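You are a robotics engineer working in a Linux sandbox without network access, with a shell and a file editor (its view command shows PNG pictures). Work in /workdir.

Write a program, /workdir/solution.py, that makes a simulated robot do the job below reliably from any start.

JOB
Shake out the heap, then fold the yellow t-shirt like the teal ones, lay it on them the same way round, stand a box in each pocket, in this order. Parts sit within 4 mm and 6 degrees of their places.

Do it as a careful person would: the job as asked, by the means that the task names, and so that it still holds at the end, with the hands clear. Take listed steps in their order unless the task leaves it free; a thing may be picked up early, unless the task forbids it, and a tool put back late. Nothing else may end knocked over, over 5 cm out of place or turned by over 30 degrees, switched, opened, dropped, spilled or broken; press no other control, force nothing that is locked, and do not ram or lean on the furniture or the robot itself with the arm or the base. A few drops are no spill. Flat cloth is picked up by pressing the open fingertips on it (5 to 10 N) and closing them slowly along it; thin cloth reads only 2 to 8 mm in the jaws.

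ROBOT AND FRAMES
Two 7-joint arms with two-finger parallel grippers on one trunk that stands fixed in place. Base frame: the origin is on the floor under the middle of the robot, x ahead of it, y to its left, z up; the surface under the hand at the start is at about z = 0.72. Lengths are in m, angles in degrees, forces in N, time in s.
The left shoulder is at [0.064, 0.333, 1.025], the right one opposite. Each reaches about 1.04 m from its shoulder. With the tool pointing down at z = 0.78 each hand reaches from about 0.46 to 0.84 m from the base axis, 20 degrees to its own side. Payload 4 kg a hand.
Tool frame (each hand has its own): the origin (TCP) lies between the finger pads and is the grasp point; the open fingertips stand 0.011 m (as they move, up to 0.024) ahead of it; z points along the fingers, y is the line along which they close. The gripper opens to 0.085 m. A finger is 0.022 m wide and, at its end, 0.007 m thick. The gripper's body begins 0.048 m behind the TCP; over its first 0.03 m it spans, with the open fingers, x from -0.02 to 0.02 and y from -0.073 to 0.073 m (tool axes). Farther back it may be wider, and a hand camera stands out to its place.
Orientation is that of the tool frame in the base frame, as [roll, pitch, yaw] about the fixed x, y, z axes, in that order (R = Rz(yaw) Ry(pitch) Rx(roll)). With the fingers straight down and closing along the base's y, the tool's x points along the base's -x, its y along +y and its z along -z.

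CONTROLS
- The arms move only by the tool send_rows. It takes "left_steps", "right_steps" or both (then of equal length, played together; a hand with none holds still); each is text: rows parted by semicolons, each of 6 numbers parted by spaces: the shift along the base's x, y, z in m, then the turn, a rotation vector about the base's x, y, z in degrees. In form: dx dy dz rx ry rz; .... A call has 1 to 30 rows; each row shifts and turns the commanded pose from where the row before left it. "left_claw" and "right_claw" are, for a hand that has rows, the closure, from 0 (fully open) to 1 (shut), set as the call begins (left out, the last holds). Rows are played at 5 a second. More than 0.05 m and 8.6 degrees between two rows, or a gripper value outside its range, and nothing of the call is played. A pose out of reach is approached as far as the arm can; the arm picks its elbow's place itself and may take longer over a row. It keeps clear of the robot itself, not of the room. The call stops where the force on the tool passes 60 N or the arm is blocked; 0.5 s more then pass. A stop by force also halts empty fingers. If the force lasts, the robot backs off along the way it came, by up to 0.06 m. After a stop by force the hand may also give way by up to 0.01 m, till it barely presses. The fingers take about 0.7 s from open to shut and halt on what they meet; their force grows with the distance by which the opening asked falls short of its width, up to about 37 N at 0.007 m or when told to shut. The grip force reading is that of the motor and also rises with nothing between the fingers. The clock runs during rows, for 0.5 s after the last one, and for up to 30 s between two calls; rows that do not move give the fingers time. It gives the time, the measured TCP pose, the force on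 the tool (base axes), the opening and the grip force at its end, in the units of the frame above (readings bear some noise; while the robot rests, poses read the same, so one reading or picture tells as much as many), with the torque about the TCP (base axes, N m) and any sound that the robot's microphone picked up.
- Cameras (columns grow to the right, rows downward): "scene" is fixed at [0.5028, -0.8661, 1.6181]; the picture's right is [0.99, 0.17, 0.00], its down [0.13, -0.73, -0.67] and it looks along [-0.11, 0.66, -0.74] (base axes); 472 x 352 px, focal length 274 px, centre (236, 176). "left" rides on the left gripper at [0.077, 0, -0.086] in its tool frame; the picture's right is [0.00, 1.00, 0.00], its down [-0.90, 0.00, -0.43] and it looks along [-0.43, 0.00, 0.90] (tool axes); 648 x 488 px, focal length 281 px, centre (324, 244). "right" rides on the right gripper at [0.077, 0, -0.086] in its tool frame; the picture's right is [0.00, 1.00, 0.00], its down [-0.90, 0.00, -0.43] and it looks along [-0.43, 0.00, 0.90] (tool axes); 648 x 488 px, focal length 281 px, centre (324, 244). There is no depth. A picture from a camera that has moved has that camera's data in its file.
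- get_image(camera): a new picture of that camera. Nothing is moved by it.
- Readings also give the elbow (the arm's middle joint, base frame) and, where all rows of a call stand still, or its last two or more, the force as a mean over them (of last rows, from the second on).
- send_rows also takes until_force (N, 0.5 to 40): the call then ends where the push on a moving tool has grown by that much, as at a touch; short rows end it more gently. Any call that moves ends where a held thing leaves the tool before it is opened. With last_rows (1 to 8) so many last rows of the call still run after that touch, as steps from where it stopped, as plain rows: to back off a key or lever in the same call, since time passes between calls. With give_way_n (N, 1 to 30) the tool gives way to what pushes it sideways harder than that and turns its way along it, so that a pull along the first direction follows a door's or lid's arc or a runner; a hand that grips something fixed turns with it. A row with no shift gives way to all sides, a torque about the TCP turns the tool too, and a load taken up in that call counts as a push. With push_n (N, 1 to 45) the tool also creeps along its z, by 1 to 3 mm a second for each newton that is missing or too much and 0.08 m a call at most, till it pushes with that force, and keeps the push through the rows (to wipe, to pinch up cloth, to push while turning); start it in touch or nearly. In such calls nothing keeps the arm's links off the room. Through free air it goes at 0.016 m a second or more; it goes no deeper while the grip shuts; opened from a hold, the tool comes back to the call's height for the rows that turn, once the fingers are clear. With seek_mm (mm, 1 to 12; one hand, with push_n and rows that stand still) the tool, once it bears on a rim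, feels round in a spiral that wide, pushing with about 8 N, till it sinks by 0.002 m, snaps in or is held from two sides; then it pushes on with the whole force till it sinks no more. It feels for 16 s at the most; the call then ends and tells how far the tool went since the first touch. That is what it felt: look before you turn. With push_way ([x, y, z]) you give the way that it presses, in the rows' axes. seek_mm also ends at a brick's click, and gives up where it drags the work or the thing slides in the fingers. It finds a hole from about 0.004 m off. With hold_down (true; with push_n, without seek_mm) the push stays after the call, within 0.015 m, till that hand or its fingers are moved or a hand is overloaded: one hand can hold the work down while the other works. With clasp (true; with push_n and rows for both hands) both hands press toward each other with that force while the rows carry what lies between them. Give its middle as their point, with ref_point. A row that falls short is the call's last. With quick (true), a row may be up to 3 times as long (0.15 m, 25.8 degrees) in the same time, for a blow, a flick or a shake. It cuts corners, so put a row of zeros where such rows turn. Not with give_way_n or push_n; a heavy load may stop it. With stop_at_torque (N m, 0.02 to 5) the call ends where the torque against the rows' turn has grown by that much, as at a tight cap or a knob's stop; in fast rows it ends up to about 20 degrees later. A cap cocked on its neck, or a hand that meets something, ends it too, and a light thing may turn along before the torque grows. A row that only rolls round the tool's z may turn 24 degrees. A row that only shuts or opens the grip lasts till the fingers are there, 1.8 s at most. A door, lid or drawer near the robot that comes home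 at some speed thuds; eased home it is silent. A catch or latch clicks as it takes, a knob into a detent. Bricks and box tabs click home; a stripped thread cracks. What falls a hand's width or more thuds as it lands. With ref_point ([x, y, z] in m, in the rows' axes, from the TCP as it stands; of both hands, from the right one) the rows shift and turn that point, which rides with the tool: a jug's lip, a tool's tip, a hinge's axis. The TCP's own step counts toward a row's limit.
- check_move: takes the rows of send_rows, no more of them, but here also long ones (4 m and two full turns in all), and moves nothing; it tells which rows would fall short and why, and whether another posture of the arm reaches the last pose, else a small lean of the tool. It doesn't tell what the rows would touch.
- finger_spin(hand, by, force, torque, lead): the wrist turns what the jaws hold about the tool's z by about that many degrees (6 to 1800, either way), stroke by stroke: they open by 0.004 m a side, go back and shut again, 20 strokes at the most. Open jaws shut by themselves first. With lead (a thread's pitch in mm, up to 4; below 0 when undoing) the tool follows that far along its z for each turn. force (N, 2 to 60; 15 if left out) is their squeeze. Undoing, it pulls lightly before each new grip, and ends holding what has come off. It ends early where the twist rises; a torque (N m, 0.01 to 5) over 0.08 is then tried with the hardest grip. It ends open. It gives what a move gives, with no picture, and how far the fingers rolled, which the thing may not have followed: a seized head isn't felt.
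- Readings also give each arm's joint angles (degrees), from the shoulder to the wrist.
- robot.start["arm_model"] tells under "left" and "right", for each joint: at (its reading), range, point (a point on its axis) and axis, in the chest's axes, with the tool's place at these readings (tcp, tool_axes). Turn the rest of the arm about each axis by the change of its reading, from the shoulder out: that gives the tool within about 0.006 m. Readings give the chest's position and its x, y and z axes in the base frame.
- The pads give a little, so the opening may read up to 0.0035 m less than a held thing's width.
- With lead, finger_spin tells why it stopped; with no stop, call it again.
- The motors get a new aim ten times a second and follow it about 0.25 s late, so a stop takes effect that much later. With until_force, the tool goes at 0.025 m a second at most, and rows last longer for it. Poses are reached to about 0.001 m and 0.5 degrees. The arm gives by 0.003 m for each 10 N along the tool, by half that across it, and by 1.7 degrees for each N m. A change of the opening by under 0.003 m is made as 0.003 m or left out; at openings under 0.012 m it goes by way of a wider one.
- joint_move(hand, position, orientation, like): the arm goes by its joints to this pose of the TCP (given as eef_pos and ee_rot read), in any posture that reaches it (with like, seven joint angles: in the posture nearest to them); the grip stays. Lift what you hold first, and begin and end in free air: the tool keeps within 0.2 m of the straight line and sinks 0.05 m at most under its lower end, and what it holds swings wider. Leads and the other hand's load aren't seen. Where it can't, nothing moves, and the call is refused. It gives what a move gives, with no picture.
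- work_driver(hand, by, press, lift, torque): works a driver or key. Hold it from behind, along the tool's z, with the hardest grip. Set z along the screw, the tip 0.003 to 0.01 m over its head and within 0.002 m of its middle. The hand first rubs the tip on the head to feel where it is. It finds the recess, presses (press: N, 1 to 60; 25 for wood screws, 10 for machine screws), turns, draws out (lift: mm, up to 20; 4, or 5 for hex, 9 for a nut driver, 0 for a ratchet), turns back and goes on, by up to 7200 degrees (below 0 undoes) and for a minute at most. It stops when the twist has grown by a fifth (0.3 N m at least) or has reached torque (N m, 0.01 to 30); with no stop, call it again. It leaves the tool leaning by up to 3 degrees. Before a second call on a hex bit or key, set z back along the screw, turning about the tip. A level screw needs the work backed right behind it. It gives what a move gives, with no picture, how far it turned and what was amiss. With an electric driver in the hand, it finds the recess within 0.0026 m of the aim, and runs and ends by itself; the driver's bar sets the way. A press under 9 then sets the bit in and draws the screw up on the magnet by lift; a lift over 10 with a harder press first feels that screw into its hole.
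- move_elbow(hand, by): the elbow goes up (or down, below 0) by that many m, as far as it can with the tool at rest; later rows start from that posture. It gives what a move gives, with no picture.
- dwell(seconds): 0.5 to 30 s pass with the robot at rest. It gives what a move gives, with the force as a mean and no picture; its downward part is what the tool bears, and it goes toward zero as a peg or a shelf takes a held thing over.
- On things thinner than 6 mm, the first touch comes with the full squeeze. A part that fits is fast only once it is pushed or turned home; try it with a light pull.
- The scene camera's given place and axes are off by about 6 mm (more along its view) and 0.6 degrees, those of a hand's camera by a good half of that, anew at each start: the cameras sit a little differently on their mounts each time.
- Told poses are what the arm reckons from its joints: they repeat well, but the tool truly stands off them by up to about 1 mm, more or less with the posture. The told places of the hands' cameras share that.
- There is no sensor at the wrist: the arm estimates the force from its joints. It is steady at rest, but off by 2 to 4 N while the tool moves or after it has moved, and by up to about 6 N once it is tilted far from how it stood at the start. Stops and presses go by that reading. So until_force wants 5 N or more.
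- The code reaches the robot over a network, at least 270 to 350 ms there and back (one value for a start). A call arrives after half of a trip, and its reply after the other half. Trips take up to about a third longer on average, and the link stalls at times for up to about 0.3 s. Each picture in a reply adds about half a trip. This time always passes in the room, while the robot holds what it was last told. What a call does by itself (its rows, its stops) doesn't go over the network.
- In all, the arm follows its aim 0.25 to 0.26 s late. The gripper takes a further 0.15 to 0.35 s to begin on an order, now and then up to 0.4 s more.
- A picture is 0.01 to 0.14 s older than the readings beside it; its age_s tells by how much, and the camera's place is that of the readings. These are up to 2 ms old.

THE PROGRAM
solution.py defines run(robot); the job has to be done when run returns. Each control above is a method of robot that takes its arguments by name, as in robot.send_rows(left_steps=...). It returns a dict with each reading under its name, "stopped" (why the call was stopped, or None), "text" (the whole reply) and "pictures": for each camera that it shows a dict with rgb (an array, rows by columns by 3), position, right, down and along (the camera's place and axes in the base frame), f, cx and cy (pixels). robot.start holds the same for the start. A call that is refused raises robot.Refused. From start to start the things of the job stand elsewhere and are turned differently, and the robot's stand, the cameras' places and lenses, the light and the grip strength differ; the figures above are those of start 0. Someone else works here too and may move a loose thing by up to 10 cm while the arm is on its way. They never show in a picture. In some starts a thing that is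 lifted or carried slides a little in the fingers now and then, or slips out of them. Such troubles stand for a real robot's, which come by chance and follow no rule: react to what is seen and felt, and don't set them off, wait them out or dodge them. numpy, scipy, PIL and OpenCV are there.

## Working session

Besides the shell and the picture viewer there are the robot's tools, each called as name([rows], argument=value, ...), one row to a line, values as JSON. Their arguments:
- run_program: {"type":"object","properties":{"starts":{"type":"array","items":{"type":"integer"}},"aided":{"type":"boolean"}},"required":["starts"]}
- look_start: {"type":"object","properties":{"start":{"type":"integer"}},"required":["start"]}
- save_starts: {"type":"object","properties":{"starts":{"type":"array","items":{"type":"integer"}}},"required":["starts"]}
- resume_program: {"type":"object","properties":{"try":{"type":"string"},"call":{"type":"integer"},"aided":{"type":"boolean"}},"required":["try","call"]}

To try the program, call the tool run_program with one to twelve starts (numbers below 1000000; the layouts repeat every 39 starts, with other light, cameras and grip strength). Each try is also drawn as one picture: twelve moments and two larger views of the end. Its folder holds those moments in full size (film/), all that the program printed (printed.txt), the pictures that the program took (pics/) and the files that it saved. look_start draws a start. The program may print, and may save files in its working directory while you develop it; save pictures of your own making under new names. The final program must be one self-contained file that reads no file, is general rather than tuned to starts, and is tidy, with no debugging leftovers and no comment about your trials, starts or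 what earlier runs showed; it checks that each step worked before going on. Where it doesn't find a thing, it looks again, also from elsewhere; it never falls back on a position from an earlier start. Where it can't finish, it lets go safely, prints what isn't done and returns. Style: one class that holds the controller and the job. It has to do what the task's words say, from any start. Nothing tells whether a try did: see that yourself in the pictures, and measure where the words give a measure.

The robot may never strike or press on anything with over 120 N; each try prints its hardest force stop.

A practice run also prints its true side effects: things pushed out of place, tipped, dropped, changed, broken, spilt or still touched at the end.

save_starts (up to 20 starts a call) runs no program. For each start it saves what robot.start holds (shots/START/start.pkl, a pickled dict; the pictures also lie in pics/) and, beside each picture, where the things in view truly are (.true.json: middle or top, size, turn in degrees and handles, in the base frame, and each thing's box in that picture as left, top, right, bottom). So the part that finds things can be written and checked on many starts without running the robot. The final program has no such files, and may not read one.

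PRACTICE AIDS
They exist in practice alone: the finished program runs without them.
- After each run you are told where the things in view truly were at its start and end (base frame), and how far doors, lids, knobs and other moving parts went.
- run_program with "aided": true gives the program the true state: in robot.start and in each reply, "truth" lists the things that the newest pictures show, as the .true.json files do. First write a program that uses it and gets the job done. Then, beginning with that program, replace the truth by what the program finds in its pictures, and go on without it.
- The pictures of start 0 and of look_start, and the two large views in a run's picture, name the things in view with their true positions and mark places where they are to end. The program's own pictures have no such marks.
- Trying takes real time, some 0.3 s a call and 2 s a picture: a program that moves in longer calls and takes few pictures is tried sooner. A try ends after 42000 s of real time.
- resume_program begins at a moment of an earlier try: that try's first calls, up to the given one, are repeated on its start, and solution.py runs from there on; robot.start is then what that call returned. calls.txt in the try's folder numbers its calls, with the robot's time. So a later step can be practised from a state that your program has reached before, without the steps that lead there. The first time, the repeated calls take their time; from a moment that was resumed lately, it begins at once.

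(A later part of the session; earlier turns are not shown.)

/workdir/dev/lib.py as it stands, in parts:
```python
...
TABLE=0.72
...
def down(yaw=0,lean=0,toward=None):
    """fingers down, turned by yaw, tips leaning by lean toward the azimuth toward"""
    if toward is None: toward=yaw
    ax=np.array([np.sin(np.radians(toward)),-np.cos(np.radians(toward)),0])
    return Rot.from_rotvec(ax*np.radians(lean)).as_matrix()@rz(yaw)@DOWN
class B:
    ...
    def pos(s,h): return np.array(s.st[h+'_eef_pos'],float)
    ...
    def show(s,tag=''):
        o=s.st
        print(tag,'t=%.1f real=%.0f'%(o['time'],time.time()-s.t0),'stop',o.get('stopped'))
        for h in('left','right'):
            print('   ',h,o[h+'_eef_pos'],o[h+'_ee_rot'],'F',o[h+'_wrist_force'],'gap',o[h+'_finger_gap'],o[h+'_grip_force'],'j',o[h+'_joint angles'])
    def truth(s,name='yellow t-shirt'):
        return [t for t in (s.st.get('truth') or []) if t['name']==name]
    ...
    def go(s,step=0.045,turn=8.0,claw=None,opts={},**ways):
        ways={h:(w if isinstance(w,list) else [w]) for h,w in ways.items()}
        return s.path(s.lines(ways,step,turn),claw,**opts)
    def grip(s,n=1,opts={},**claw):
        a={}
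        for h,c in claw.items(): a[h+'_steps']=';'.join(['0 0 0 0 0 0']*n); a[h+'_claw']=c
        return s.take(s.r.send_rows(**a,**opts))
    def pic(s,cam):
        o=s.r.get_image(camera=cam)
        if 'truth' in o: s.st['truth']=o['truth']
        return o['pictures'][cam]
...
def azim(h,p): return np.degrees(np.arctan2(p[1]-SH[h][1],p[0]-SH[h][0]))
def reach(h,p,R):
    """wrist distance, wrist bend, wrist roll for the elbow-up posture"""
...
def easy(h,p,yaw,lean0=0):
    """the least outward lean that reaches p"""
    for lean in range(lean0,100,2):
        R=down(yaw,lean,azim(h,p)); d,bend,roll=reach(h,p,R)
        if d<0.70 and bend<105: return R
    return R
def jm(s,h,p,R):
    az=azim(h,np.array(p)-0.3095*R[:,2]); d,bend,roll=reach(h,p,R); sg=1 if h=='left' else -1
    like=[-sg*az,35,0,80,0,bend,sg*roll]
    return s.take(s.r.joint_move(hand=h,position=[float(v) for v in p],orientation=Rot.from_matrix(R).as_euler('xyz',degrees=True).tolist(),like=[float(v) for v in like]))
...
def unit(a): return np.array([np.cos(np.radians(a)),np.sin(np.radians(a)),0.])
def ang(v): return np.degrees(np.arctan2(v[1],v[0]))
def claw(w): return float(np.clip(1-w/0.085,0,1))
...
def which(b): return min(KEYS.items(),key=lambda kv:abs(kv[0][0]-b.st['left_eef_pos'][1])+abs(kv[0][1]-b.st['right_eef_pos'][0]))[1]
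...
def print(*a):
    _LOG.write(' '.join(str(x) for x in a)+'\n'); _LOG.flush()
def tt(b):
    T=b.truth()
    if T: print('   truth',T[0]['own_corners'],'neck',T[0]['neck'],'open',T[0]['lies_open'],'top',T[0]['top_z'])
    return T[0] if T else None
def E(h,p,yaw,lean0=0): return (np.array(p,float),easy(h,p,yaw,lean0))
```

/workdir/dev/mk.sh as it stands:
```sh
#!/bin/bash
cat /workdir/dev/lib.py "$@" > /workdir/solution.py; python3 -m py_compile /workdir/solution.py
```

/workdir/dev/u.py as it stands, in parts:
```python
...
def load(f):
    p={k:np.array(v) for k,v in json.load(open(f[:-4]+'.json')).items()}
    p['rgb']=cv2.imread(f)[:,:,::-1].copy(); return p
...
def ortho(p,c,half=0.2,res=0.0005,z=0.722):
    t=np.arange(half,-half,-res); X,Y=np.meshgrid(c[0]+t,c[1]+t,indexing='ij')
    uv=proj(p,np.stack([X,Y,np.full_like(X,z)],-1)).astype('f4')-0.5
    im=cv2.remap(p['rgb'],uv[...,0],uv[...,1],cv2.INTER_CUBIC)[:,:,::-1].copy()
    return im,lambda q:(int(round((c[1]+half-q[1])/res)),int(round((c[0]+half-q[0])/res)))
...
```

View /workdir/dev/a.png

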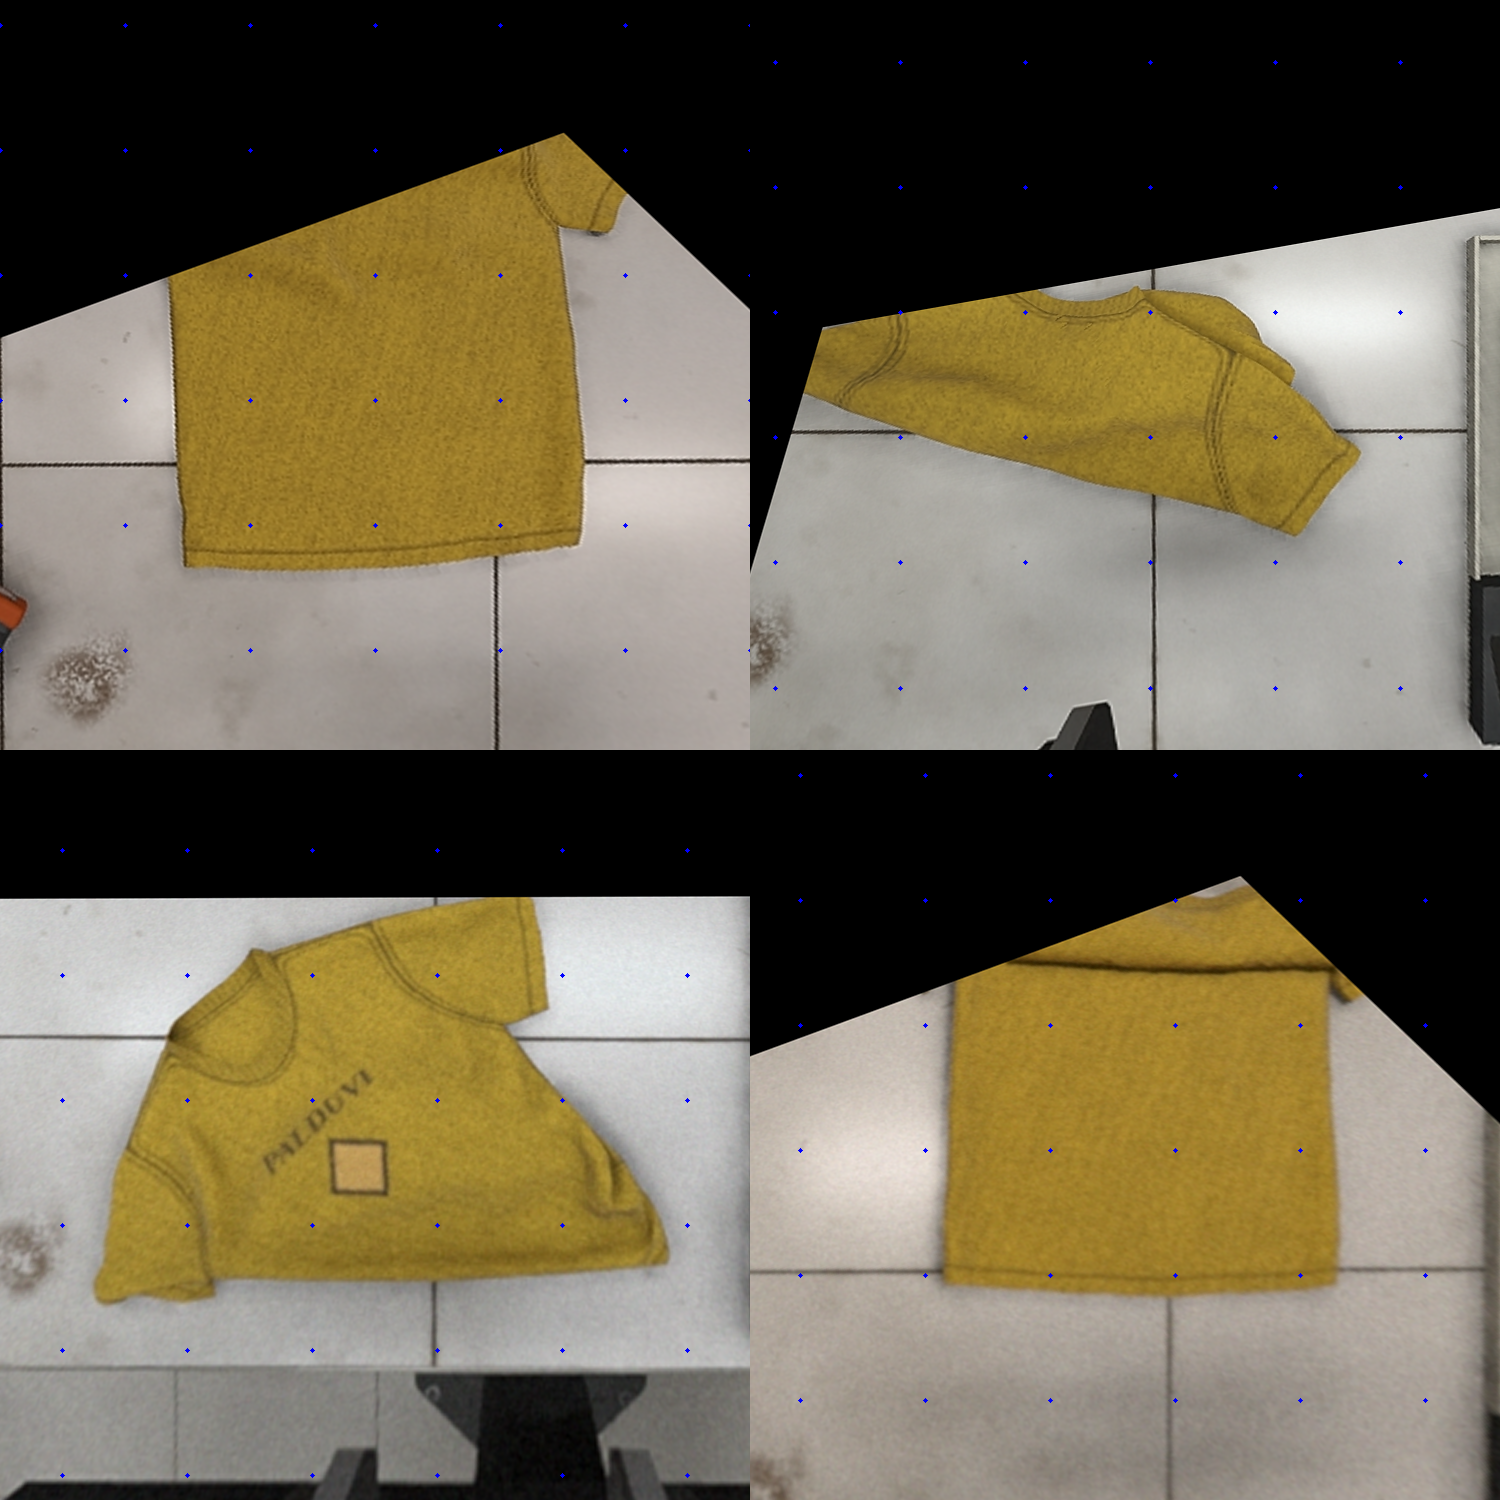

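```bash
cd /workdir
cat >> dev/lib.py <<'E'
def view(h,c,dist=0.58,tilt=12,az=0):
    R=down(az+180,tilt+10,az); d=R@np.array([-np.sin(np.radians(10)),0,np.cos(np.radians(10))])
    return np.array([c[0],c[1],TABLE])-dist*d-R@np.array([0.077,0,-0.086]),R
def lowest(R,w):
    """height of the TCP over the lowest fingertip corner"""
    tip=0.0235-0.0125*(w/0.085)**2.6
    return -R[2,2]*tip+abs(R[2,0])*0.011+abs(R[2,1])*(w/2+0.004)
def pinch2(s,G,w=0.035,t=0.0015,mode=0,hi=0.05,via=None):
    """G: hand -> (xy,R)"""
    P={}
    for h,(p,R) in G.items():
        q=np.array([p[0],p[1],0.])-R[:,2]*0.022; q[2]=TABLE+t+lowest(R,w); P[h]=q
    s.go(claw={h:claw(w) for h in G},**{h:(via[h] if via else [])+[(P[h]+[0,0,hi],G[h][1]),(P[h]+[0,0,0.008],G[h][1]),(P[h]+[0,0,0.002],G[h][1]),(P[h],G[h][1])] for h in G}); s.show('press')
    if mode==0: s.grip(1,**{h:1 for h in G})
    if mode==1: s.grip(4,opts=dict(push_n=7,push_way=[0,0,-1]),**{h:1 for h in G})
    if mode==2: s.grip(4,**{h:1 for h in G})
    s.show('shut')
B.pinch2=pinch2
def gob(s,W,**k): return s.go(**{h:[w[h] for w in W] for h in W[0]},**k)
B.gob=gob
def feas(h,p,R,dmax=0.71):
    for lean in range(0,70,2):
        az=azim(h,p); Q=Rot.from_rotvec(np.array([np.sin(np.radians(az)),-np.cos(np.radians(az)),0])*np.radians(lean)).as_matrix()@R
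        d,bend,roll=reach(h,p,Q)
        if d<dmax and bend<108: break
    return np.array(p,float),Q
def level(h,p,yaw,lean=0):
    """closing axis level; lean only about it"""
    for k in range(0,70,2):
        for l in (lean+k,lean-k):
            R=down(yaw,l,yaw); d,bend,roll=reach(h,[p[0],p[1],TABLE+0.025],R)
            if d<0.715 and bend<108 and abs(l)<60: return R
    return feas(h,[p[0],p[1],TABLE+0.025],down(yaw,lean,yaw))[1]
E
cat > dev/e4.py <<'E'
def run(robot):
    b=B(robot); T=b.truth()[0]; n=which(b); print('start',n)
    tr=np.array(b.truth('prize tray')[0]['centre']); tx=tr[0]; yc=tr[1]+0.45; xc=tx+0.03
    c=np.array(T['centre']); oc=np.array(T['own_corners']); a=ang(oc[2]-c)
    mode,P,H={3:(0,0,0),8:(0,1,1),9:(0,2,0),14:(1,0,1),27:(1,1,0),28:(1,2,1),38:(2,1,1),25:(2,3,0),0:(0,3,1),35:(2,2,0)}[n]
    p=[c[0]-0.05,c[1],1.0]
    b.jm('left',*E('left',p,180+azim('left',p)))
    b.jm('right',*E('right',[0.42,-0.3,1.1],200))
    g=c+0.11*unit(a+4); g[2]=0.745
    R=easy('left',g,180+azim('left',g))
    b.go(left=([g[0],g[1],0.88],R))
    b.pinch2({'left':(g,R)},mode=mode)
    y1=250; y0=180+azim('left',g)
    b.go(claw={'left':1},left=[E('left',[g[0]-0.05,g[1]-0.05,1.1],y0),E('left',[xc,yc,1.26],(y0+y1)/2),E('left',[xc,yc-0.23,1.24],y1)]); b.show('up')
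    b.go(step=0.035,left=[E('left',[xc,yc-0.20,1.17],y1),E('left',[xc,yc+0.15,0.80],y1),E('left',[xc,yc+0.24,0.77],270)]); b.show('laid')
    b.go(right=view('right',[xc,yc-0.08],0.42,15,30)); b.pic('right'); T=tt(b)
    g=np.array(T['own_corners'][3])+[0,0.01,0]
    b.pinch2({'right':(g,level('right',g,270))},mode=mode)
    def two(x,z,w,yl=270,yr=270): return dict(left=E('left',[x,yc+w/2,z],yl),right=E('right',[x,yc-w/2,z],yr))
    d=0.47
    b.gob([two(xc-0.05,0.95,0.45),two(tx-0.12,1.15,d)],claw=dict(left=1,right=1)); b.show('lifted')
    x0=tx-0.17
    b.gob([two(x0,1.07,d),two(x0+0.26,0.80,d),two(x0+0.33,0.76,d)],step=0.04); b.show('flat')
    b.grip(1,left=0.5,right=0.5)
    def look(x=xc):
        b.go(left=[(b.pos('left')+[0,0,0.08],None),view('left',[x,yc])],right=[(b.pos('right')+[0,0,0.08],None),E('right',[0.42,yc-0.42,1.0],200)],claw=None)
        b.grip(1,left=0,right=0); b.pic('left'); b.show('look'); return tt(b)
    T=look(); oc=np.array(T['own_corners']); hl,hr=(oc[0],oc[1]) if oc[0][1]>oc[1][1] else (oc[1],oc[0])
    gl=hl+[0.018,-0.02,0]; gr=hr+[0.018,0.02,0]
    b.pinch2({'left':(gl,level('left',gl,270)),'right':(gr,level('right',gr,270))},mode=mode)
    d=np.linalg.norm(b.pos('left')-b.pos('right'))+0.003
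    b.gob([two(xc,0.95,d),two(tx+0.12,1.2,d),two(tx+0.22,1.2,d)],claw=dict(left=1,right=1)); b.show('hem up'); b.pic('scene'); tt(b)
    b.gob([two(tx+0.22,1.14,d),two(tx-0.10,0.80,d),two(tx-0.17,0.755,d)],step=0.04); b.show('flat')
    b.grip(1,left=0.5,right=0.5)
    T=look(); oc=np.array(T['own_corners']); hl,hr=(oc[0],oc[1]) if oc[0][1]>oc[1][1] else (oc[1],oc[0])
    o=(hl+hr)/2; U=(hl-hr); U[2]=0; U/=np.linalg.norm(U); V=np.array([U[1],-U[0],0]); o[2]=TABLE; th=ang(V)
    sl=sorted(oc[2:],key=lambda q:-q[1])
    F=0.088
    for sg in (1,-1):
        far='left' if sg>0 else 'right'; near='right' if sg>0 else 'left'
        s=sl[0 if sg>0 else 1]-o; us,vs=abs(s@U),s@V
        ins=0.012 if P in(1,3) else 0.015
        pts={far:(us-ins-0.003,vs-0.02),near:(0.16-ins,0.025)}
        inward=th-90*sg
        def ori(h,p,f):
            if P==0: return level(h,p,th+270) if f==0 else feas(h,p,down(th+270))[1]
            if P==1: return level(h,p,th+180) if f==0 else feas(h,p,down(th+180))[1]
            if P==2: return level(h,p,th+270,30*sg) if f==0 else feas(h,p,down(th+270,30-60*f,inward))[1]
            if P==3: return level(h,p,th+180) if f==0 else feas(h,p,down(th+180,-45*f,inward))[1]
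        G={h:(o+U*sg*u+V*v) for h,(u,v) in pts.items()}
        b.pinch2({h:(p,ori(h,p+[0,0,0.025],0)) for h,p in G.items()},mode=mode,hi=0.08)
        W=[]
        for f in np.linspace(0,1,9)[1:]:
            w={}
            for h,(u,v) in pts.items():
                r=u-F; uu=F+r*np.cos(np.pi*f)+0.012*f; zz=0.75*r*np.sin(np.pi*f)+0.012*f
                p=o+U*sg*uu+V*v+[0,0,zz]; R=ori(h,p+[0,0,0.025],f)
                q=p-R[:,2]*0.022; q[2]=p[2]+lowest(R,0)+0.002
                w[h]=(q,R)
            W.append(w)
        b.gob(W,claw=dict(left=1,right=1)); b.show('fold'); b.pic('scene')
        b.grip(1,left=0.65,right=0.65)
        T=look()
    Ln=(np.array(T['neck'])-o)@V
    pts={'left':(0.06,0.415),'right':(-0.06,0.415)}
    yaw={h:th+(180 if H==0 else 270) for h in pts}
    if H==1: pts={'left':(0.075,0.40),'right':(-0.075,0.40)}
    G={h:(o+U*u+V*v) for h,(u,v) in pts.items()}
    b.pinch2({h:(p,level(h,p,yaw[h]) if H==1 else feas(h,p+[0,0,0.025],down(th+270))[1]) for h,p in G.items()},mode=mode,t=0.003,w=0.05)
    W=[]; Fv=0.21
    for f in np.linspace(0,1,13)[1:]:
        w={}
        for h,(u,v) in pts.items():
            r=v-Fv; vv=Fv+r*np.cos(np.pi*f)+0.015*f; zz=0.75*r*np.sin(np.pi*f)+0.025*f
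            p=o+U*u+V*vv+[0,0,zz]; R=feas(h,p+[0,0,0.025],down(th+270,30*f,th))[1]
            q=p-R[:,2]*0.022; q[2]=p[2]+lowest(R,0)+0.002
            w[h]=(q,R)
        W.append(w)
    b.gob(W,claw=dict(left=1,right=1)); b.show('half'); b.pic('scene')
    b.grip(1,left=0.6,right=0.6)
    T=look(); print(T)
E
dev/mk.sh dev/e4.py
```

```text
(no output)
```

run_program(starts=[3,8,9,14,27,28,38,25,0,35], aided=true)

```text
start 3: the program ran to its end; ended at 147 s after 50 calls; force stops 0; side effects: none; picture: runs/008_start3/film.png
truly, at the start (base frame, m): yellow t-shirt middle [0.764, 0.536, 0.752], its own corners (two of the hem, then the upper outer ends) [[0.767, 0.457, 0.721], [0.76, 0.529, 0.721], [0.863, 0.584, 0.721], [0.686, 0.482, 0.721]], the middle of its top edge [0.788, 0.62, 0.725], 21% lying open; wafer cube box middle [0.338, -0.485, 0.757], turned 3.0 degrees; wafer cube box middle [0.446, -0.479, 0.757], turned -89.0 degrees; wafer cube box middle [0.509, -0.524, 0.757], turned 10.0 degrees; wafer cube box middle [0.619, -0.462, 0.757], turned 24.0 degrees; wafer cube box middle [0.653, -0.537, 0.755], turned -118.0 degrees; cubes board middle [0.506, -0.478, 0.723], turned -89.0 degrees; prize tray middle [0.51, -0.28, 0.733], turned -90.0 degrees; folded teal t-shirt middle [0.567, -0.278, 0.755], turned -90.0 degrees; folded teal t-shirt middle [0.57, -0.282, 0.734], turned -90.0 degrees; near empty carton flap middle [0.829, -0.184, 1.004], turned to 212.0 degrees (shut 0.0, open 190.0)
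truly, at the end (base frame, m): yellow t-shirt middle [0.544, 0.169, 0.731], its own corners (two of the hem, then the upper outer ends) [[0.358, 0.107, 0.73], [0.355, 0.234, 0.724], [0.647, 0.201, 0.729], [0.606, 0.117, 0.734]], the middle of its top edge [0.742, 0.171, 0.722], 41% lying open; wafer cube box middle [0.338, -0.485, 0.757], turned 3.0 degrees; wafer cube box middle [0.446, -0.479, 0.757], turned -89.0 degrees; wafer cube box middle [0.509, -0.524, 0.757], turned 10.0 degrees; wafer cube box middle [0.619, -0.462, 0.757], turned 24.0 degrees; wafer cube box middle [0.653, -0.537, 0.755], turned -118.0 degrees; prize tray middle [0.51, -0.28, 0.733], turned -90.0 degrees; folded teal t-shirt middle [0.567, -0.278, 0.755], turned -90.0 degrees; folded teal t-shirt middle [0.57, -0.282, 0.734], turned -90.0 degrees; cubes board middle [0.506, -0.478, 0.723], turned -89.0 degrees; near empty carton flap middle [0.829, -0.184, 1.004], turned to 212.0 degrees (shut 0.0, open 190.0)
truly, parts that move: near empty carton flap turns from 0 (shut) to 190 (open) degrees: 212 at the start, 212 to 212 on the way, 212 at the end; barcode reader clear key slides from 0 (shut) to 2 (open) mm: -0 at the start, -0 to -0 on the way, -0 at the end; barcode reader power key slides from 0 (shut) to 2 (open) mm: -0 at the start, -0 to -0 on the way, -0 at the end

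start 8: the program ran to its end; ended at 153 s after 50 calls; force stops 0; side effects: none; picture: runs/008_start8/film.png
truly, at the start (base frame, m): yellow t-shirt middle [0.707, 0.553, 0.752], its own corners (two of the hem, then the upper outer ends) [[0.698, 0.474, 0.721], [0.703, 0.547, 0.721], [0.813, 0.585, 0.721], [0.622, 0.512, 0.721]], the middle of its top edge [0.744, 0.632, 0.725], 21% lying open; wafer cube box middle [0.324, -0.475, 0.757], turned -92.0 degrees; wafer cube box middle [0.39, -0.475, 0.757], turned -90.0 degrees; wafer cube box middle [0.439, -0.497, 0.757], turned -99.0 degrees; wafer cube box middle [0.546, -0.457, 0.757], turned 30.0 degrees; wafer cube box middle [0.584, -0.537, 0.755], turned -59.0 degrees; cubes board middle [0.45, -0.475, 0.723], turned -90.0 degrees; folded teal t-shirt middle [0.517, -0.278, 0.755], turned -90.0 degrees; folded teal t-shirt middle [0.52, -0.282, 0.734], turned -90.0 degrees; prize tray middle [0.46, -0.28, 0.733], turned -90.0 degrees; strawberry wafer multipack middle [0.801, -0.506, 0.977], turned 87.0 degrees; pandan wafer multipack middle [0.801, -0.509, 0.889], turned 87.0 degrees; left full carton flap middle [0.534, -0.805, 1.122], turned to 243.0 degrees (shut 0.0, open 190.0); near empty carton flap middle [0.779, -0.185, 1.004], turned to 212.0 degrees (shut 0.0, open 190.0); strawberry wafer multipack middle [0.867, -0.508, 0.977], turned 87.0 degrees; pandan wafer multipack middle [0.788, -0.72, 0.889], turned 87.0 degrees
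truly, at the end (base frame, m): yellow t-shirt middle [0.398, 0.134, 0.737], its own corners (two of the hem, then the upper outer ends) [[0.274, 0.006, 0.722], [0.274, 0.161, 0.735], [0.421, 0.181, 0.736], [0.411, 0.088, 0.748]], the middle of its top edge [0.362, 0.087, 0.766], 31% lying open; wafer cube box middle [0.324, -0.475, 0.757], turned -92.0 degrees; wafer cube box middle [0.39, -0.475, 0.757], turned -90.0 degrees; wafer cube box middle [0.439, -0.497, 0.757], turned -99.0 degrees; wafer cube box middle [0.546, -0.457, 0.757], turned 30.0 degrees; wafer cube box middle [0.584, -0.537, 0.755], turned -59.0 degrees; folded teal t-shirt middle [0.517, -0.278, 0.755], turned -90.0 degrees; prize tray middle [0.46, -0.28, 0.733], turned -90.0 degrees; folded teal t-shirt middle [0.52, -0.282, 0.734], turned -90.0 degrees; cubes board middle [0.45, -0.475, 0.723], turned -90.0 degrees; near empty carton flap middle [0.779, -0.185, 1.004], turned to 212.0 degrees (shut 0.0, open 190.0)
truly, parts that move: left full carton flap turns from 0 (shut) to 190 (open) degrees: 243 at the start, 243 to 243 on the way, 243 at the end; near empty carton flap turns from 0 (shut) to 190 (open) degrees: 212 at the start, 212 to 212 on the way, 212 at the end; barcode reader clear key slides from 0 (shut) to 2 (open) mm: -0 at the start, -0 to -0 on the way, -0 at the end; barcode reader power key slides from 0 (shut) to 2 (open) mm: -0 at the start, -0 to -0 on the way, -0 at the end

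start 9: the program ran to its end; ended at 152 s after 50 calls; force stops 0; side effects: none; picture: runs/008_start9/film.png
truly, at the start (base frame, m): yellow t-shirt middle [0.73, 0.542, 0.752], its own corners (two of the hem, then the upper outer ends) [[0.747, 0.465, 0.721], [0.728, 0.535, 0.721], [0.82, 0.607, 0.721], [0.663, 0.476, 0.721]], the middle of its top edge [0.74, 0.629, 0.725], 20% lying open; wafer cube box middle [0.332, -0.483, 0.757], turned 173.0 degrees; wafer cube box middle [0.403, -0.505, 0.757], turned -86.0 degrees; wafer cube box middle [0.469, -0.5, 0.757], turned -84.0 degrees; wafer cube box middle [0.528, -0.503, 0.757], turned 75.0 degrees; wafer cube box middle [0.601, -0.491, 0.757], turned -86.0 degrees; left full carton flap middle [0.534, -0.805, 1.122], turned to 243.0 degrees (shut 0.0, open 190.0); cubes board middle [0.463, -0.501, 0.723], turned -86.0 degrees; near empty carton flap middle [0.779, -0.185, 1.004], turned to 212.0 degrees (shut 0.0, open 190.0); pandan wafer multipack middle [0.801, -0.509, 0.889], turned 87.0 degrees; pandan wafer multipack middle [0.788, -0.72, 0.889], turned 87.0 degrees; folded teal t-shirt middle [0.517, -0.278, 0.755], turned -90.0 degrees; folded teal t-shirt middle [0.52, -0.282, 0.734], turned -90.0 degrees; prize tray middle [0.46, -0.28, 0.733], turned -90.0 degrees; blue crate middle [0.926, -0.661, 1.022], turned -93.0 degrees
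truly, at the end (base frame, m): yellow t-shirt middle [0.465, 0.172, 0.726], its own corners (two of the hem, then the upper outer ends) [[0.356, 0.076, 0.722], [0.269, 0.326, 0.721], [0.572, 0.393, 0.721], [0.495, -0.014, 0.721]], the middle of its top edge [0.648, 0.15, 0.722], 81% lying open; wafer cube box middle [0.332, -0.483, 0.757], turned 173.0 degrees; wafer cube box middle [0.403, -0.505, 0.757], turned -86.0 degrees; wafer cube box middle [0.469, -0.5, 0.757], turned -84.0 degrees; wafer cube box middle [0.528, -0.503, 0.757], turned 75.0 degrees; wafer cube box middle [0.601, -0.491, 0.757], turned -86.0 degrees; folded teal t-shirt middle [0.517, -0.278, 0.755], turned -90.0 degrees; prize tray middle [0.46, -0.28, 0.733], turned -90.0 degrees; folded teal t-shirt middle [0.52, -0.282, 0.734], turned -90.0 degrees; near empty carton flap middle [0.779, -0.185, 1.004], turned to 212.0 degrees (shut 0.0, open 190.0); cubes board middle [0.463, -0.501, 0.723], turned -86.0 degrees
truly, parts that move: left full carton flap turns from 0 (shut) to 190 (open) degrees: 243 at the start, 243 to 243 on the way, 243 at the end; near empty carton flap turns from 0 (shut) to 190 (open) degrees: 212 at the start, 212 to 212 on the way, 212 at the end; barcode reader clear key slides from 0 (shut) to 2 (open) mm: -0 at the start, -0 to -0 on the way, -0 at the end; barcode reader power key slides from 0 (shut) to 2 (open) mm: -0 at the start, -0 to -0 on the way, -0 at the end

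start 14: the program ran to its end; ended at 160 s after 50 calls; force stops 0; side effects: none; picture: runs/008_start14/film.png
truly, at the start (base frame, m): yellow t-shirt middle [0.763, 0.504, 0.752], its own corners (two of the hem, then the upper outer ends) [[0.784, 0.427, 0.721], [0.762, 0.496, 0.721], [0.849, 0.573, 0.721], [0.7, 0.434, 0.721]], the middle of its top edge [0.768, 0.591, 0.725], 21% lying open; wafer cube box middle [0.346, -0.555, 0.757], turned 138.0 degrees; wafer cube box middle [0.418, -0.533, 0.757], turned -78.0 degrees; wafer cube box middle [0.554, -0.573, 0.757], turned -93.0 degrees; wafer cube box middle [0.576, -0.494, 0.757], turned 90.0 degrees; wafer cube box middle [0.638, -0.525, 0.757], turned -90.0 degrees; cubes board middle [0.5, -0.525, 0.723], turned -90.0 degrees; folded teal t-shirt middle [0.567, -0.328, 0.755], turned -90.0 degrees; prize tray middle [0.51, -0.33, 0.733], turned -90.0 degrees; folded teal t-shirt middle [0.57, -0.332, 0.734], turned -90.0 degrees
truly, at the end (base frame, m): yellow t-shirt middle [0.542, 0.132, 0.731], its own corners (two of the hem, then the upper outer ends) [[0.328, 0.074, 0.743], [0.343, 0.188, 0.733], [0.594, 0.185, 0.738], [0.595, 0.078, 0.74]], the middle of its top edge [0.742, 0.13, 0.722], 43% lying open; wafer cube box middle [0.346, -0.555, 0.757], turned 138.0 degrees; wafer cube box middle [0.418, -0.533, 0.757], turned -78.0 degrees; wafer cube box middle [0.554, -0.573, 0.757], turned -93.0 degrees; wafer cube box middle [0.576, -0.494, 0.757], turned 90.0 degrees; wafer cube box middle [0.638, -0.525, 0.757], turned -90.0 degrees; prize tray middle [0.51, -0.33, 0.733], turned -90.0 degrees; folded teal t-shirt middle [0.567, -0.328, 0.755], turned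 -90.0 degrees; folded teal t-shirt middle [0.57, -0.332, 0.734], turned -90.0 degrees; cubes board middle [0.5, -0.525, 0.723], turned -90.0 degrees; near empty carton flap middle [0.829, -0.235, 1.004], turned to 212.0 degrees (shut 0.0, open 190.0)
truly, parts that move: near empty carton flap turns from 0 (shut) to 190 (open) degrees: 212 at the start, 212 to 212 on the way, 212 at the end; barcode reader clear key slides from 0 (shut) to 2 (open) mm: -0 at the start, -0 to -0 on the way, -0 at the end; barcode reader power key slides from 0 (shut) to 2 (open) mm: -0 at the start, -0 to -0 on the way, -0 at the end

start 27: the program ran to its end; ended at 150 s after 50 calls; force stops 0; side effects: none; picture: runs/008_start27/film.png
truly, at the start (base frame, m): yellow t-shirt middle [0.74, 0.522, 0.752], its own corners (two of the hem, then the upper outer ends) [[0.748, 0.443, 0.721], [0.737, 0.516, 0.721], [0.836, 0.577, 0.721], [0.665, 0.464, 0.721]], the middle of its top edge [0.758, 0.608, 0.725], 21% lying open; wafer cube box middle [0.373, -0.514, 0.757], turned 22.0 degrees; wafer cube box middle [0.447, -0.506, 0.757], turned 69.0 degrees; wafer cube box middle [0.514, -0.494, 0.757], turned -20.0 degrees; wafer cube box middle [0.571, -0.503, 0.757], turned -99.0 degrees; wafer cube box middle [0.563, -0.57, 0.754], turned 179.0 degrees; cubes board middle [0.499, -0.494, 0.723], turned -97.0 degrees; folded teal t-shirt middle [0.567, -0.278, 0.755], turned -90.0 degrees; prize tray middle [0.51, -0.28, 0.733], turned -90.0 degrees; folded teal t-shirt middle [0.57, -0.282, 0.734], turned -90.0 degrees; strawberry wafer multipack middle [0.851, -0.506, 0.977], turned 87.0 degrees; pandan wafer multipack middle [0.851, -0.508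, 0.889], turned 87.0 degrees; near empty carton flap middle [0.829, -0.184, 1.004], turned to 212.0 degrees (shut 0.0, open 190.0)
truly, at the end (base frame, m): yellow t-shirt middle [0.513, 0.142, 0.73], its own corners (two of the hem, then the upper outer ends) [[0.324, 0.095, 0.767], [0.352, 0.224, 0.75], [0.625, 0.225, 0.746], [0.558, 0.058, 0.721]], the middle of its top edge [0.704, 0.1, 0.722], 53% lying open; wafer cube box middle [0.373, -0.514, 0.757], turned 22.0 degrees; wafer cube box middle [0.447, -0.506, 0.757], turned 69.0 degrees; wafer cube box middle [0.514, -0.494, 0.757], turned -20.0 degrees; wafer cube box middle [0.571, -0.503, 0.757], turned -99.0 degrees; wafer cube box middle [0.563, -0.57, 0.754], turned 179.0 degrees; prize tray middle [0.51, -0.28, 0.733], turned -90.0 degrees; folded teal t-shirt middle [0.567, -0.278, 0.755], turned -90.0 degrees; folded teal t-shirt middle [0.57, -0.282, 0.734], turned -90.0 degrees; cubes board middle [0.499, -0.494, 0.723], turned -97.0 degrees; near empty carton flap middle [0.829, -0.184, 1.004], turned to 212.0 degrees (shut 0.0, open 190.0)
truly, parts that move: near empty carton flap turns from 0 (shut) to 190 (open) degrees: 212 at the start, 212 to 212 on the way, 212 at the end; barcode reader clear key slides from 0 (shut) to 2 (open) mm: -0 at the start, -0 to -0 on the way, -0 at the end; barcode reader power key slides from 0 (shut) to 2 (open) mm: -0 at the start, -0 to -0 on the way, -0 at the end

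start 28: the program ran to its end; ended at 145 s after 50 calls; force stops 0; side effects: none; picture: runs/008_start28/film.png
truly, at the start (base frame, m): yellow t-shirt middle [0.766, 0.524, 0.752], its own corners (two of the hem, then the upper outer ends) [[0.799, 0.452, 0.721], [0.766, 0.517, 0.721], [0.84, 0.606, 0.721], [0.715, 0.445, 0.721]], the middle of its top edge [0.757, 0.611, 0.725], 21% lying open; wafer cube box middle [0.374, -0.475, 0.757], turned -92.0 degrees; wafer cube box middle [0.44, -0.507, 0.757], turned 176.0 degrees; wafer cube box middle [0.506, -0.475, 0.757], turned -88.0 degrees; wafer cube box middle [0.651, -0.449, 0.757], turned -121.0 degrees; wafer cube box middle [0.663, -0.516, 0.757], turned 3.0 degrees; folded teal t-shirt middle [0.567, -0.278, 0.755], turned -90.0 degrees; folded teal t-shirt middle [0.57, -0.282, 0.734], turned -90.0 degrees; cubes board middle [0.5, -0.475, 0.723], turned -90.0 degrees; prize tray middle [0.51, -0.28, 0.733], turned -90.0 degrees; strawberry wafer multipack middle [0.851, -0.506, 0.977], turned 87.0 degrees; near empty carton flap middle [0.829, -0.184, 1.004], turned to 212.0 degrees (shut 0.0, open 190.0); pandan wafer multipack middle [0.851, -0.508, 0.889], turned 87.0 degrees; strawberry wafer multipack middle [0.917, -0.508, 0.977], turned 87.0 degrees
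truly, at the end (base frame, m): yellow t-shirt middle [0.442, 0.262, 0.739], its own corners (two of the hem, then the upper outer ends) [[0.282, 0.104, 0.724], [0.404, 0.266, 0.768], [0.525, 0.364, 0.721], [0.472, 0.17, 0.721]], the middle of its top edge [0.494, 0.241, 0.746], 32% lying open; wafer cube box middle [0.374, -0.475, 0.757], turned -92.0 degrees; wafer cube box middle [0.44, -0.507, 0.757], turned 176.0 degrees; wafer cube box middle [0.506, -0.475, 0.757], turned -88.0 degrees; wafer cube box middle [0.651, -0.449, 0.757], turned -121.0 degrees; wafer cube box middle [0.663, -0.516, 0.757], turned 3.0 degrees; prize tray middle [0.51, -0.28, 0.733], turned -90.0 degrees; folded teal t-shirt middle [0.567, -0.278, 0.755], turned -90.0 degrees; folded teal t-shirt middle [0.57, -0.282, 0.734], turned -90.0 degrees; cubes board middle [0.5, -0.475, 0.723], turned -90.0 degrees; near empty carton flap middle [0.829, -0.184, 1.004], turned to 212.0 degrees (shut 0.0, open 190.0)
truly, parts that move: near empty carton flap turns from 0 (shut) to 190 (open) degrees: 212 at the start, 212 to 212 on the way, 212 at the end; barcode reader power key slides from 0 (shut) to 2 (open) mm: -0 at the start, -0 to -0 on the way, -0 at the end; barcode reader clear key slides from 0 (shut) to 2 (open) mm: -0 at the start, -0 to -0 on the way, -0 at the end

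start 38: the program ran to its end; ended at 160 s after 50 calls; force stops 1, the hardest at 65 N; side effects: none; picture: runs/008_start38/film.png
truly, at the start (base frame, m): yellow t-shirt middle [0.702, 0.532, 0.752], its own corners (two of the hem, then the upper outer ends) [[0.694, 0.453, 0.721], [0.698, 0.526, 0.721], [0.808, 0.566, 0.721], [0.618, 0.49, 0.721]], the middle of its top edge [0.738, 0.612, 0.725], 21% lying open; wafer cube box middle [0.324, -0.475, 0.757], turned -92.0 degrees; wafer cube box middle [0.423, -0.504, 0.757], turned -50.0 degrees; wafer cube box middle [0.503, -0.46, 0.757], turned -176.0 degrees; wafer cube box middle [0.522, -0.541, 0.755], turned 126.0 degrees; wafer cube box middle [0.621, -0.536, 0.755], turned -71.0 degrees; folded teal t-shirt middle [0.517, -0.278, 0.755], turned -90.0 degrees; cubes board middle [0.45, -0.475, 0.723], turned -90.0 degrees; folded teal t-shirt middle [0.52, -0.282, 0.734], turned -90.0 degrees; prize tray middle [0.46, -0.28, 0.733], turned -90.0 degrees; strawberry wafer multipack middle [0.801, -0.506, 0.977], turned 87.0 degrees; near empty carton flap middle [0.779, -0.185, 1.004], turned to 212.0 degrees (shut 0.0, open 190.0); pandan wafer multipack middle [0.801, -0.509, 0.889], turned 87.0 degrees; left full carton flap middle [0.534, -0.805, 1.122], turned to 243.0 degrees (shut 0.0, open 190.0)
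truly, at the end (base frame, m): yellow t-shirt middle [0.432, 0.184, 0.732], its own corners (two of the hem, then the upper outer ends) [[0.33, 0.024, 0.722], [0.296, 0.204, 0.763], [0.58, 0.34, 0.721], [0.452, 0.176, 0.732]], the middle of its top edge [0.587, 0.103, 0.722], 48% lying open; wafer cube box middle [0.324, -0.475, 0.757], turned -92.0 degrees; wafer cube box middle [0.423, -0.504, 0.757], turned -50.0 degrees; wafer cube box middle [0.503, -0.46, 0.757], turned -176.0 degrees; wafer cube box middle [0.522, -0.541, 0.755], turned 126.0 degrees; wafer cube box middle [0.621, -0.536, 0.755], turned -71.0 degrees; folded teal t-shirt middle [0.517, -0.278, 0.755], turned -90.0 degrees; prize tray middle [0.46, -0.28, 0.733], turned -90.0 degrees; folded teal t-shirt middle [0.52, -0.282, 0.734], turned -90.0 degrees; cubes board middle [0.45, -0.475, 0.723], turned -90.0 degrees; near empty carton flap middle [0.779, -0.185, 1.004], turned to 212.0 degrees (shut 0.0, open 190.0)
truly, parts that move: near empty carton flap turns from 0 (shut) to 190 (open) degrees: 212 at the start, 212 to 212 on the way, 212 at the end; left full carton flap turns from 0 (shut) to 190 (open) degrees: 243 at the start, 243 to 243 on the way, 243 at the end; barcode reader clear key slides from 0 (shut) to 2 (open) mm: -0 at the start, -0 to -0 on the way, -0 at the end; barcode reader power key slides from 0 (shut) to 2 (open) mm: -0 at the start, -0 to -0 on the way, -0 at the end

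start 25: the program ran to its end; ended at 154 s after 50 calls; force stops 0; side effects: none; picture: runs/008_start25/film.png
truly, at the start (base frame, m): yellow t-shirt middle [0.751, 0.5, 0.752], its own corners (two of the hem, then the upper outer ends) [[0.741, 0.422, 0.721], [0.746, 0.494, 0.721], [0.856, 0.531, 0.721], [0.665, 0.46, 0.721]], the middle of its top edge [0.788, 0.579, 0.725], 21% lying open; wafer cube box middle [0.353, -0.501, 0.757], turned -39.0 degrees; wafer cube box middle [0.42, -0.57, 0.757], turned 135.0 degrees; wafer cube box middle [0.654, -0.52, 0.757], turned 174.0 degrees; wafer cube box middle [0.559, -0.535, 0.757], turned -96.0 degrees; wafer cube box middle [0.63, -0.585, 0.757], turned 77.0 degrees; cubes board middle [0.487, -0.531, 0.723], turned -94.0 degrees; prize tray middle [0.51, -0.33, 0.733], turned -90.0 degrees; folded teal t-shirt middle [0.567, -0.328, 0.755], turned -90.0 degrees; folded teal t-shirt middle [0.57, -0.332, 0.734], turned -90.0 degrees; strawberry wafer multipack middle [0.851, -0.556, 0.977], turned 87.0 degrees
truly, at the end (base frame, m): yellow t-shirt middle [0.553, 0.111, 0.729], its own corners (two of the hem, then the upper outer ends) [[0.329, 0.088, 0.736], [0.333, 0.148, 0.739], [0.65, 0.169, 0.729], [0.628, 0.049, 0.731]], the middle of its top edge [0.752, 0.104, 0.722], 52% lying open; wafer cube box middle [0.353, -0.501, 0.757], turned -39.0 degrees; wafer cube box middle [0.42, -0.57, 0.757], turned 135.0 degrees; wafer cube box middle [0.654, -0.52, 0.757], turned 174.0 degrees; wafer cube box middle [0.559, -0.535, 0.757], turned -96.0 degrees; wafer cube box middle [0.63, -0.585, 0.757], turned 77.0 degrees; prize tray middle [0.51, -0.33, 0.733], turned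 -90.0 degrees; folded teal t-shirt middle [0.567, -0.328, 0.755], turned -90.0 degrees; folded teal t-shirt middle [0.57, -0.332, 0.734], turned -90.0 degrees; cubes board middle [0.487, -0.531, 0.723], turned -94.0 degrees; near empty carton flap middle [0.829, -0.235, 1.004], turned to 212.0 degrees (shut 0.0, open 190.0)
truly, parts that move: near empty carton flap turns from 0 (shut) to 190 (open) degrees: 212 at the start, 212 to 212 on the way, 212 at the end; barcode reader clear key slides from 0 (shut) to 2 (open) mm: -0 at the start, -0 to -0 on the way, -0 at the end; barcode reader power key slides from 0 (shut) to 2 (open) mm: -0 at the start, -0 to -0 on the way, -0 at the end

start 0: the program ran to its end; ended at 149 s after 50 calls; force stops 0; side effects: none; picture: runs/008_start0/film.png
truly, at the start (base frame, m): yellow t-shirt middle [0.706, 0.474, 0.752], its own corners (two of the hem, then the upper outer ends) [[0.708, 0.395, 0.721], [0.702, 0.467, 0.721], [0.806, 0.521, 0.721], [0.627, 0.421, 0.721]], the middle of its top edge [0.731, 0.558, 0.725], 21% lying open; wafer cube box middle [0.305, -0.511, 0.757], turned -38.0 degrees; wafer cube box middle [0.399, -0.571, 0.757], turned -81.0 degrees; wafer cube box middle [0.379, -0.502, 0.757], turned 174.0 degrees; wafer cube box middle [0.522, -0.525, 0.757], turned -92.0 degrees; wafer cube box middle [0.606, -0.588, 0.755], turned 49.0 degrees; strawberry wafer multipack middle [0.801, -0.556, 0.977], turned 87.0 degrees; cubes board middle [0.45, -0.525, 0.723], turned -90.0 degrees; pandan wafer multipack middle [0.801, -0.559, 0.889], turned 87.0 degrees; folded teal t-shirt middle [0.517, -0.328, 0.755], turned -90.0 degrees; folded teal t-shirt middle [0.52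, -0.332, 0.734], turned -90.0 degrees; strawberry wafer multipack middle [0.867, -0.558, 0.977], turned 87.0 degrees; strawberry wafer multipack middle [0.867, -0.565, 0.889], turned 87.0 degrees; prize tray middle [0.46, -0.33, 0.733], turned -90.0 degrees; pandan wafer multipack middle [0.788, -0.77, 0.889], turned 87.0 degrees; near empty carton flap middle [0.779, -0.235, 1.004], turned to 212.0 degrees (shut 0.0, open 190.0)
truly, at the end (base frame, m): yellow t-shirt middle [0.426, 0.119, 0.735], its own corners (two of the hem, then the upper outer ends) [[0.313, -0.05, 0.724], [0.271, 0.115, 0.748], [0.448, 0.15, 0.74], [0.565, 0.087, 0.721]], the middle of its top edge [0.373, 0.201, 0.756], 41% lying open; wafer cube box middle [0.305, -0.511, 0.757], turned -38.0 degrees; wafer cube box middle [0.399, -0.571, 0.757], turned -81.0 degrees; wafer cube box middle [0.379, -0.502, 0.757], turned 174.0 degrees; wafer cube box middle [0.522, -0.525, 0.757], turned -92.0 degrees; wafer cube box middle [0.606, -0.588, 0.755], turned 49.0 degrees; folded teal t-shirt middle [0.517, -0.328, 0.755], turned -90.0 degrees; prize tray middle [0.46, -0.33, 0.733], turned -90.0 degrees; folded teal t-shirt middle [0.52, -0.332, 0.734], turned -90.0 degrees; cubes board middle [0.45, -0.525, 0.723], turned -90.0 degrees; near empty carton flap middle [0.779, -0.235, 1.004], turned to 212.0 degrees (shut 0.0, open 190.0)
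truly, parts that move: near empty carton flap turns from 0 (shut) to 190 (open) degrees: 212 at the start, 212 to 212 on the way, 212 at the end; barcode reader clear key slides from 0 (shut) to 2 (open) mm: -0 at the start, -0 to -0 on the way, -0 at the end; barcode reader power key slides from 0 (shut) to 2 (open) mm: -0 at the start, -0 to -0 on the way, -0 at the end

start 35: the program ran to its end; ended at 156 s after 50 calls; force stops 0; side effects: none; picture: runs/008_start35/film.png
truly, at the start (base frame, m): yellow t-shirt middle [0.701, 0.558, 0.752], its own corners (two of the hem, then the upper outer ends) [[0.708, 0.478, 0.721], [0.698, 0.551, 0.721], [0.798, 0.61, 0.721], [0.626, 0.5, 0.721]], the middle of its top edge [0.721, 0.642, 0.725], 20% lying open; wafer cube box middle [0.287, -0.512, 0.757], turned 139.0 degrees; wafer cube box middle [0.438, -0.447, 0.757], turned 140.0 degrees; wafer cube box middle [0.455, -0.518, 0.757], turned 93.0 degrees; wafer cube box middle [0.518, -0.449, 0.757], turned 125.0 degrees; wafer cube box middle [0.632, -0.521, 0.755], turned -179.0 degrees; left full carton flap middle [0.534, -0.805, 1.122], turned to 243.0 degrees (shut 0.0, open 190.0); cubes board middle [0.45, -0.475, 0.723], turned -90.0 degrees; pandan wafer multipack middle [0.801, -0.509, 0.889], turned 87.0 degrees; near empty carton flap middle [0.779, -0.185, 1.004], turned to 212.0 degrees (shut 0.0, open 190.0); pandan wafer multipack middle [0.788, -0.72, 0.889], turned 87.0 degrees; strawberry wafer multipack middle [0.867, -0.508, 0.977], turned 87.0 degrees; folded teal t-shirt middle [0.517, -0.278, 0.755], turned -90.0 degrees; folded teal t-shirt middle [0.52, -0.282, 0.734], turned -90.0 degrees; pandan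 wafer multipack middle [0.854, -0.726, 0.889], turned 87.0 degrees; prize tray middle [0.46, -0.28, 0.733], turned -90.0 degrees
truly, at the end (base frame, m): yellow t-shirt middle [0.495, 0.166, 0.73], its own corners (two of the hem, then the upper outer ends) [[0.287, 0.089, 0.732], [0.298, 0.21, 0.737], [0.57, 0.277, 0.739], [0.561, 0.067, 0.721]], the middle of its top edge [0.691, 0.175, 0.722], 57% lying open; wafer cube box middle [0.287, -0.512, 0.757], turned 139.0 degrees; wafer cube box middle [0.438, -0.447, 0.757], turned 140.0 degrees; wafer cube box middle [0.455, -0.518, 0.757], turned 93.0 degrees; wafer cube box middle [0.518, -0.449, 0.757], turned 125.0 degrees; wafer cube box middle [0.632, -0.521, 0.755], turned -179.0 degrees; folded teal t-shirt middle [0.517, -0.278, 0.755], turned -90.0 degrees; prize tray middle [0.46, -0.28, 0.733], turned -90.0 degrees; folded teal t-shirt middle [0.52, -0.282, 0.734], turned -90.0 degrees; cubes board middle [0.45, -0.475, 0.723], turned -90.0 degrees; near empty carton flap middle [0.779, -0.185, 1.004], turned to 212.0 degrees (shut 0.0, open 190.0)
truly, parts that move: left full carton flap turns from 0 (shut) to 190 (open) degrees: 243 at the start, 243 to 243 on the way, 243 at the end; near empty carton flap turns from 0 (shut) to 190 (open) degrees: 212 at the start, 212 to 212 on the way, 212 at the end; barcode reader clear key slides from 0 (shut) to 2 (open) mm: -0 at the start, -0 to -0 on the way, -0 at the end; barcode reader power key slides from 0 (shut) to 2 (open) mm: -0 at the start, -0 to -0 on the way, -0 at the end
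```

```bash
cd /workdir; cat > dev/os.py <<'E'
E
rm dev/os.py; cat > dev/tops.py <<'E'
import sys; from u import *
# tops.py run cam starts first
n,cam=sys.argv[1:3]; S=sys.argv[3].split(','); k0=int(sys.argv[4]); rows=[]
res=float(sys.argv[5]) if len(sys.argv)>5 else 0.0018
for s in S:
    T=json.load(open(f'../shots/{int(s)%39}/pics/000_scene.true.json'))['things']; tr=[t for t in T if t['name']=='prize tray'][0]['centre']
    fs=sorted(glob.glob(f'../runs/{n}_start{s}/pics/*{cam}.png'))[k0:]
    r=[]
    for f in fs:
        im,_=ortho(load(f),[tr[0]+0.04,tr[1]+0.45],0.31,res); cv2.putText(im,s+' '+f[-13:-4].strip('/'),(3,14),0,0.5,(0,0,255),1); r.append(im)
    rows.append(r)
m=max(len(r) for r in rows); z=[r for r in rows if r][0][0]*0
cv2.imwrite('a.png',np.vstack([np.hstack(r+[z]*(m-len(r))) for r in rows]))
E
cd dev; python3 tops.py 008 left 3,8,9,14,27 1
```

```text
(no output)
```

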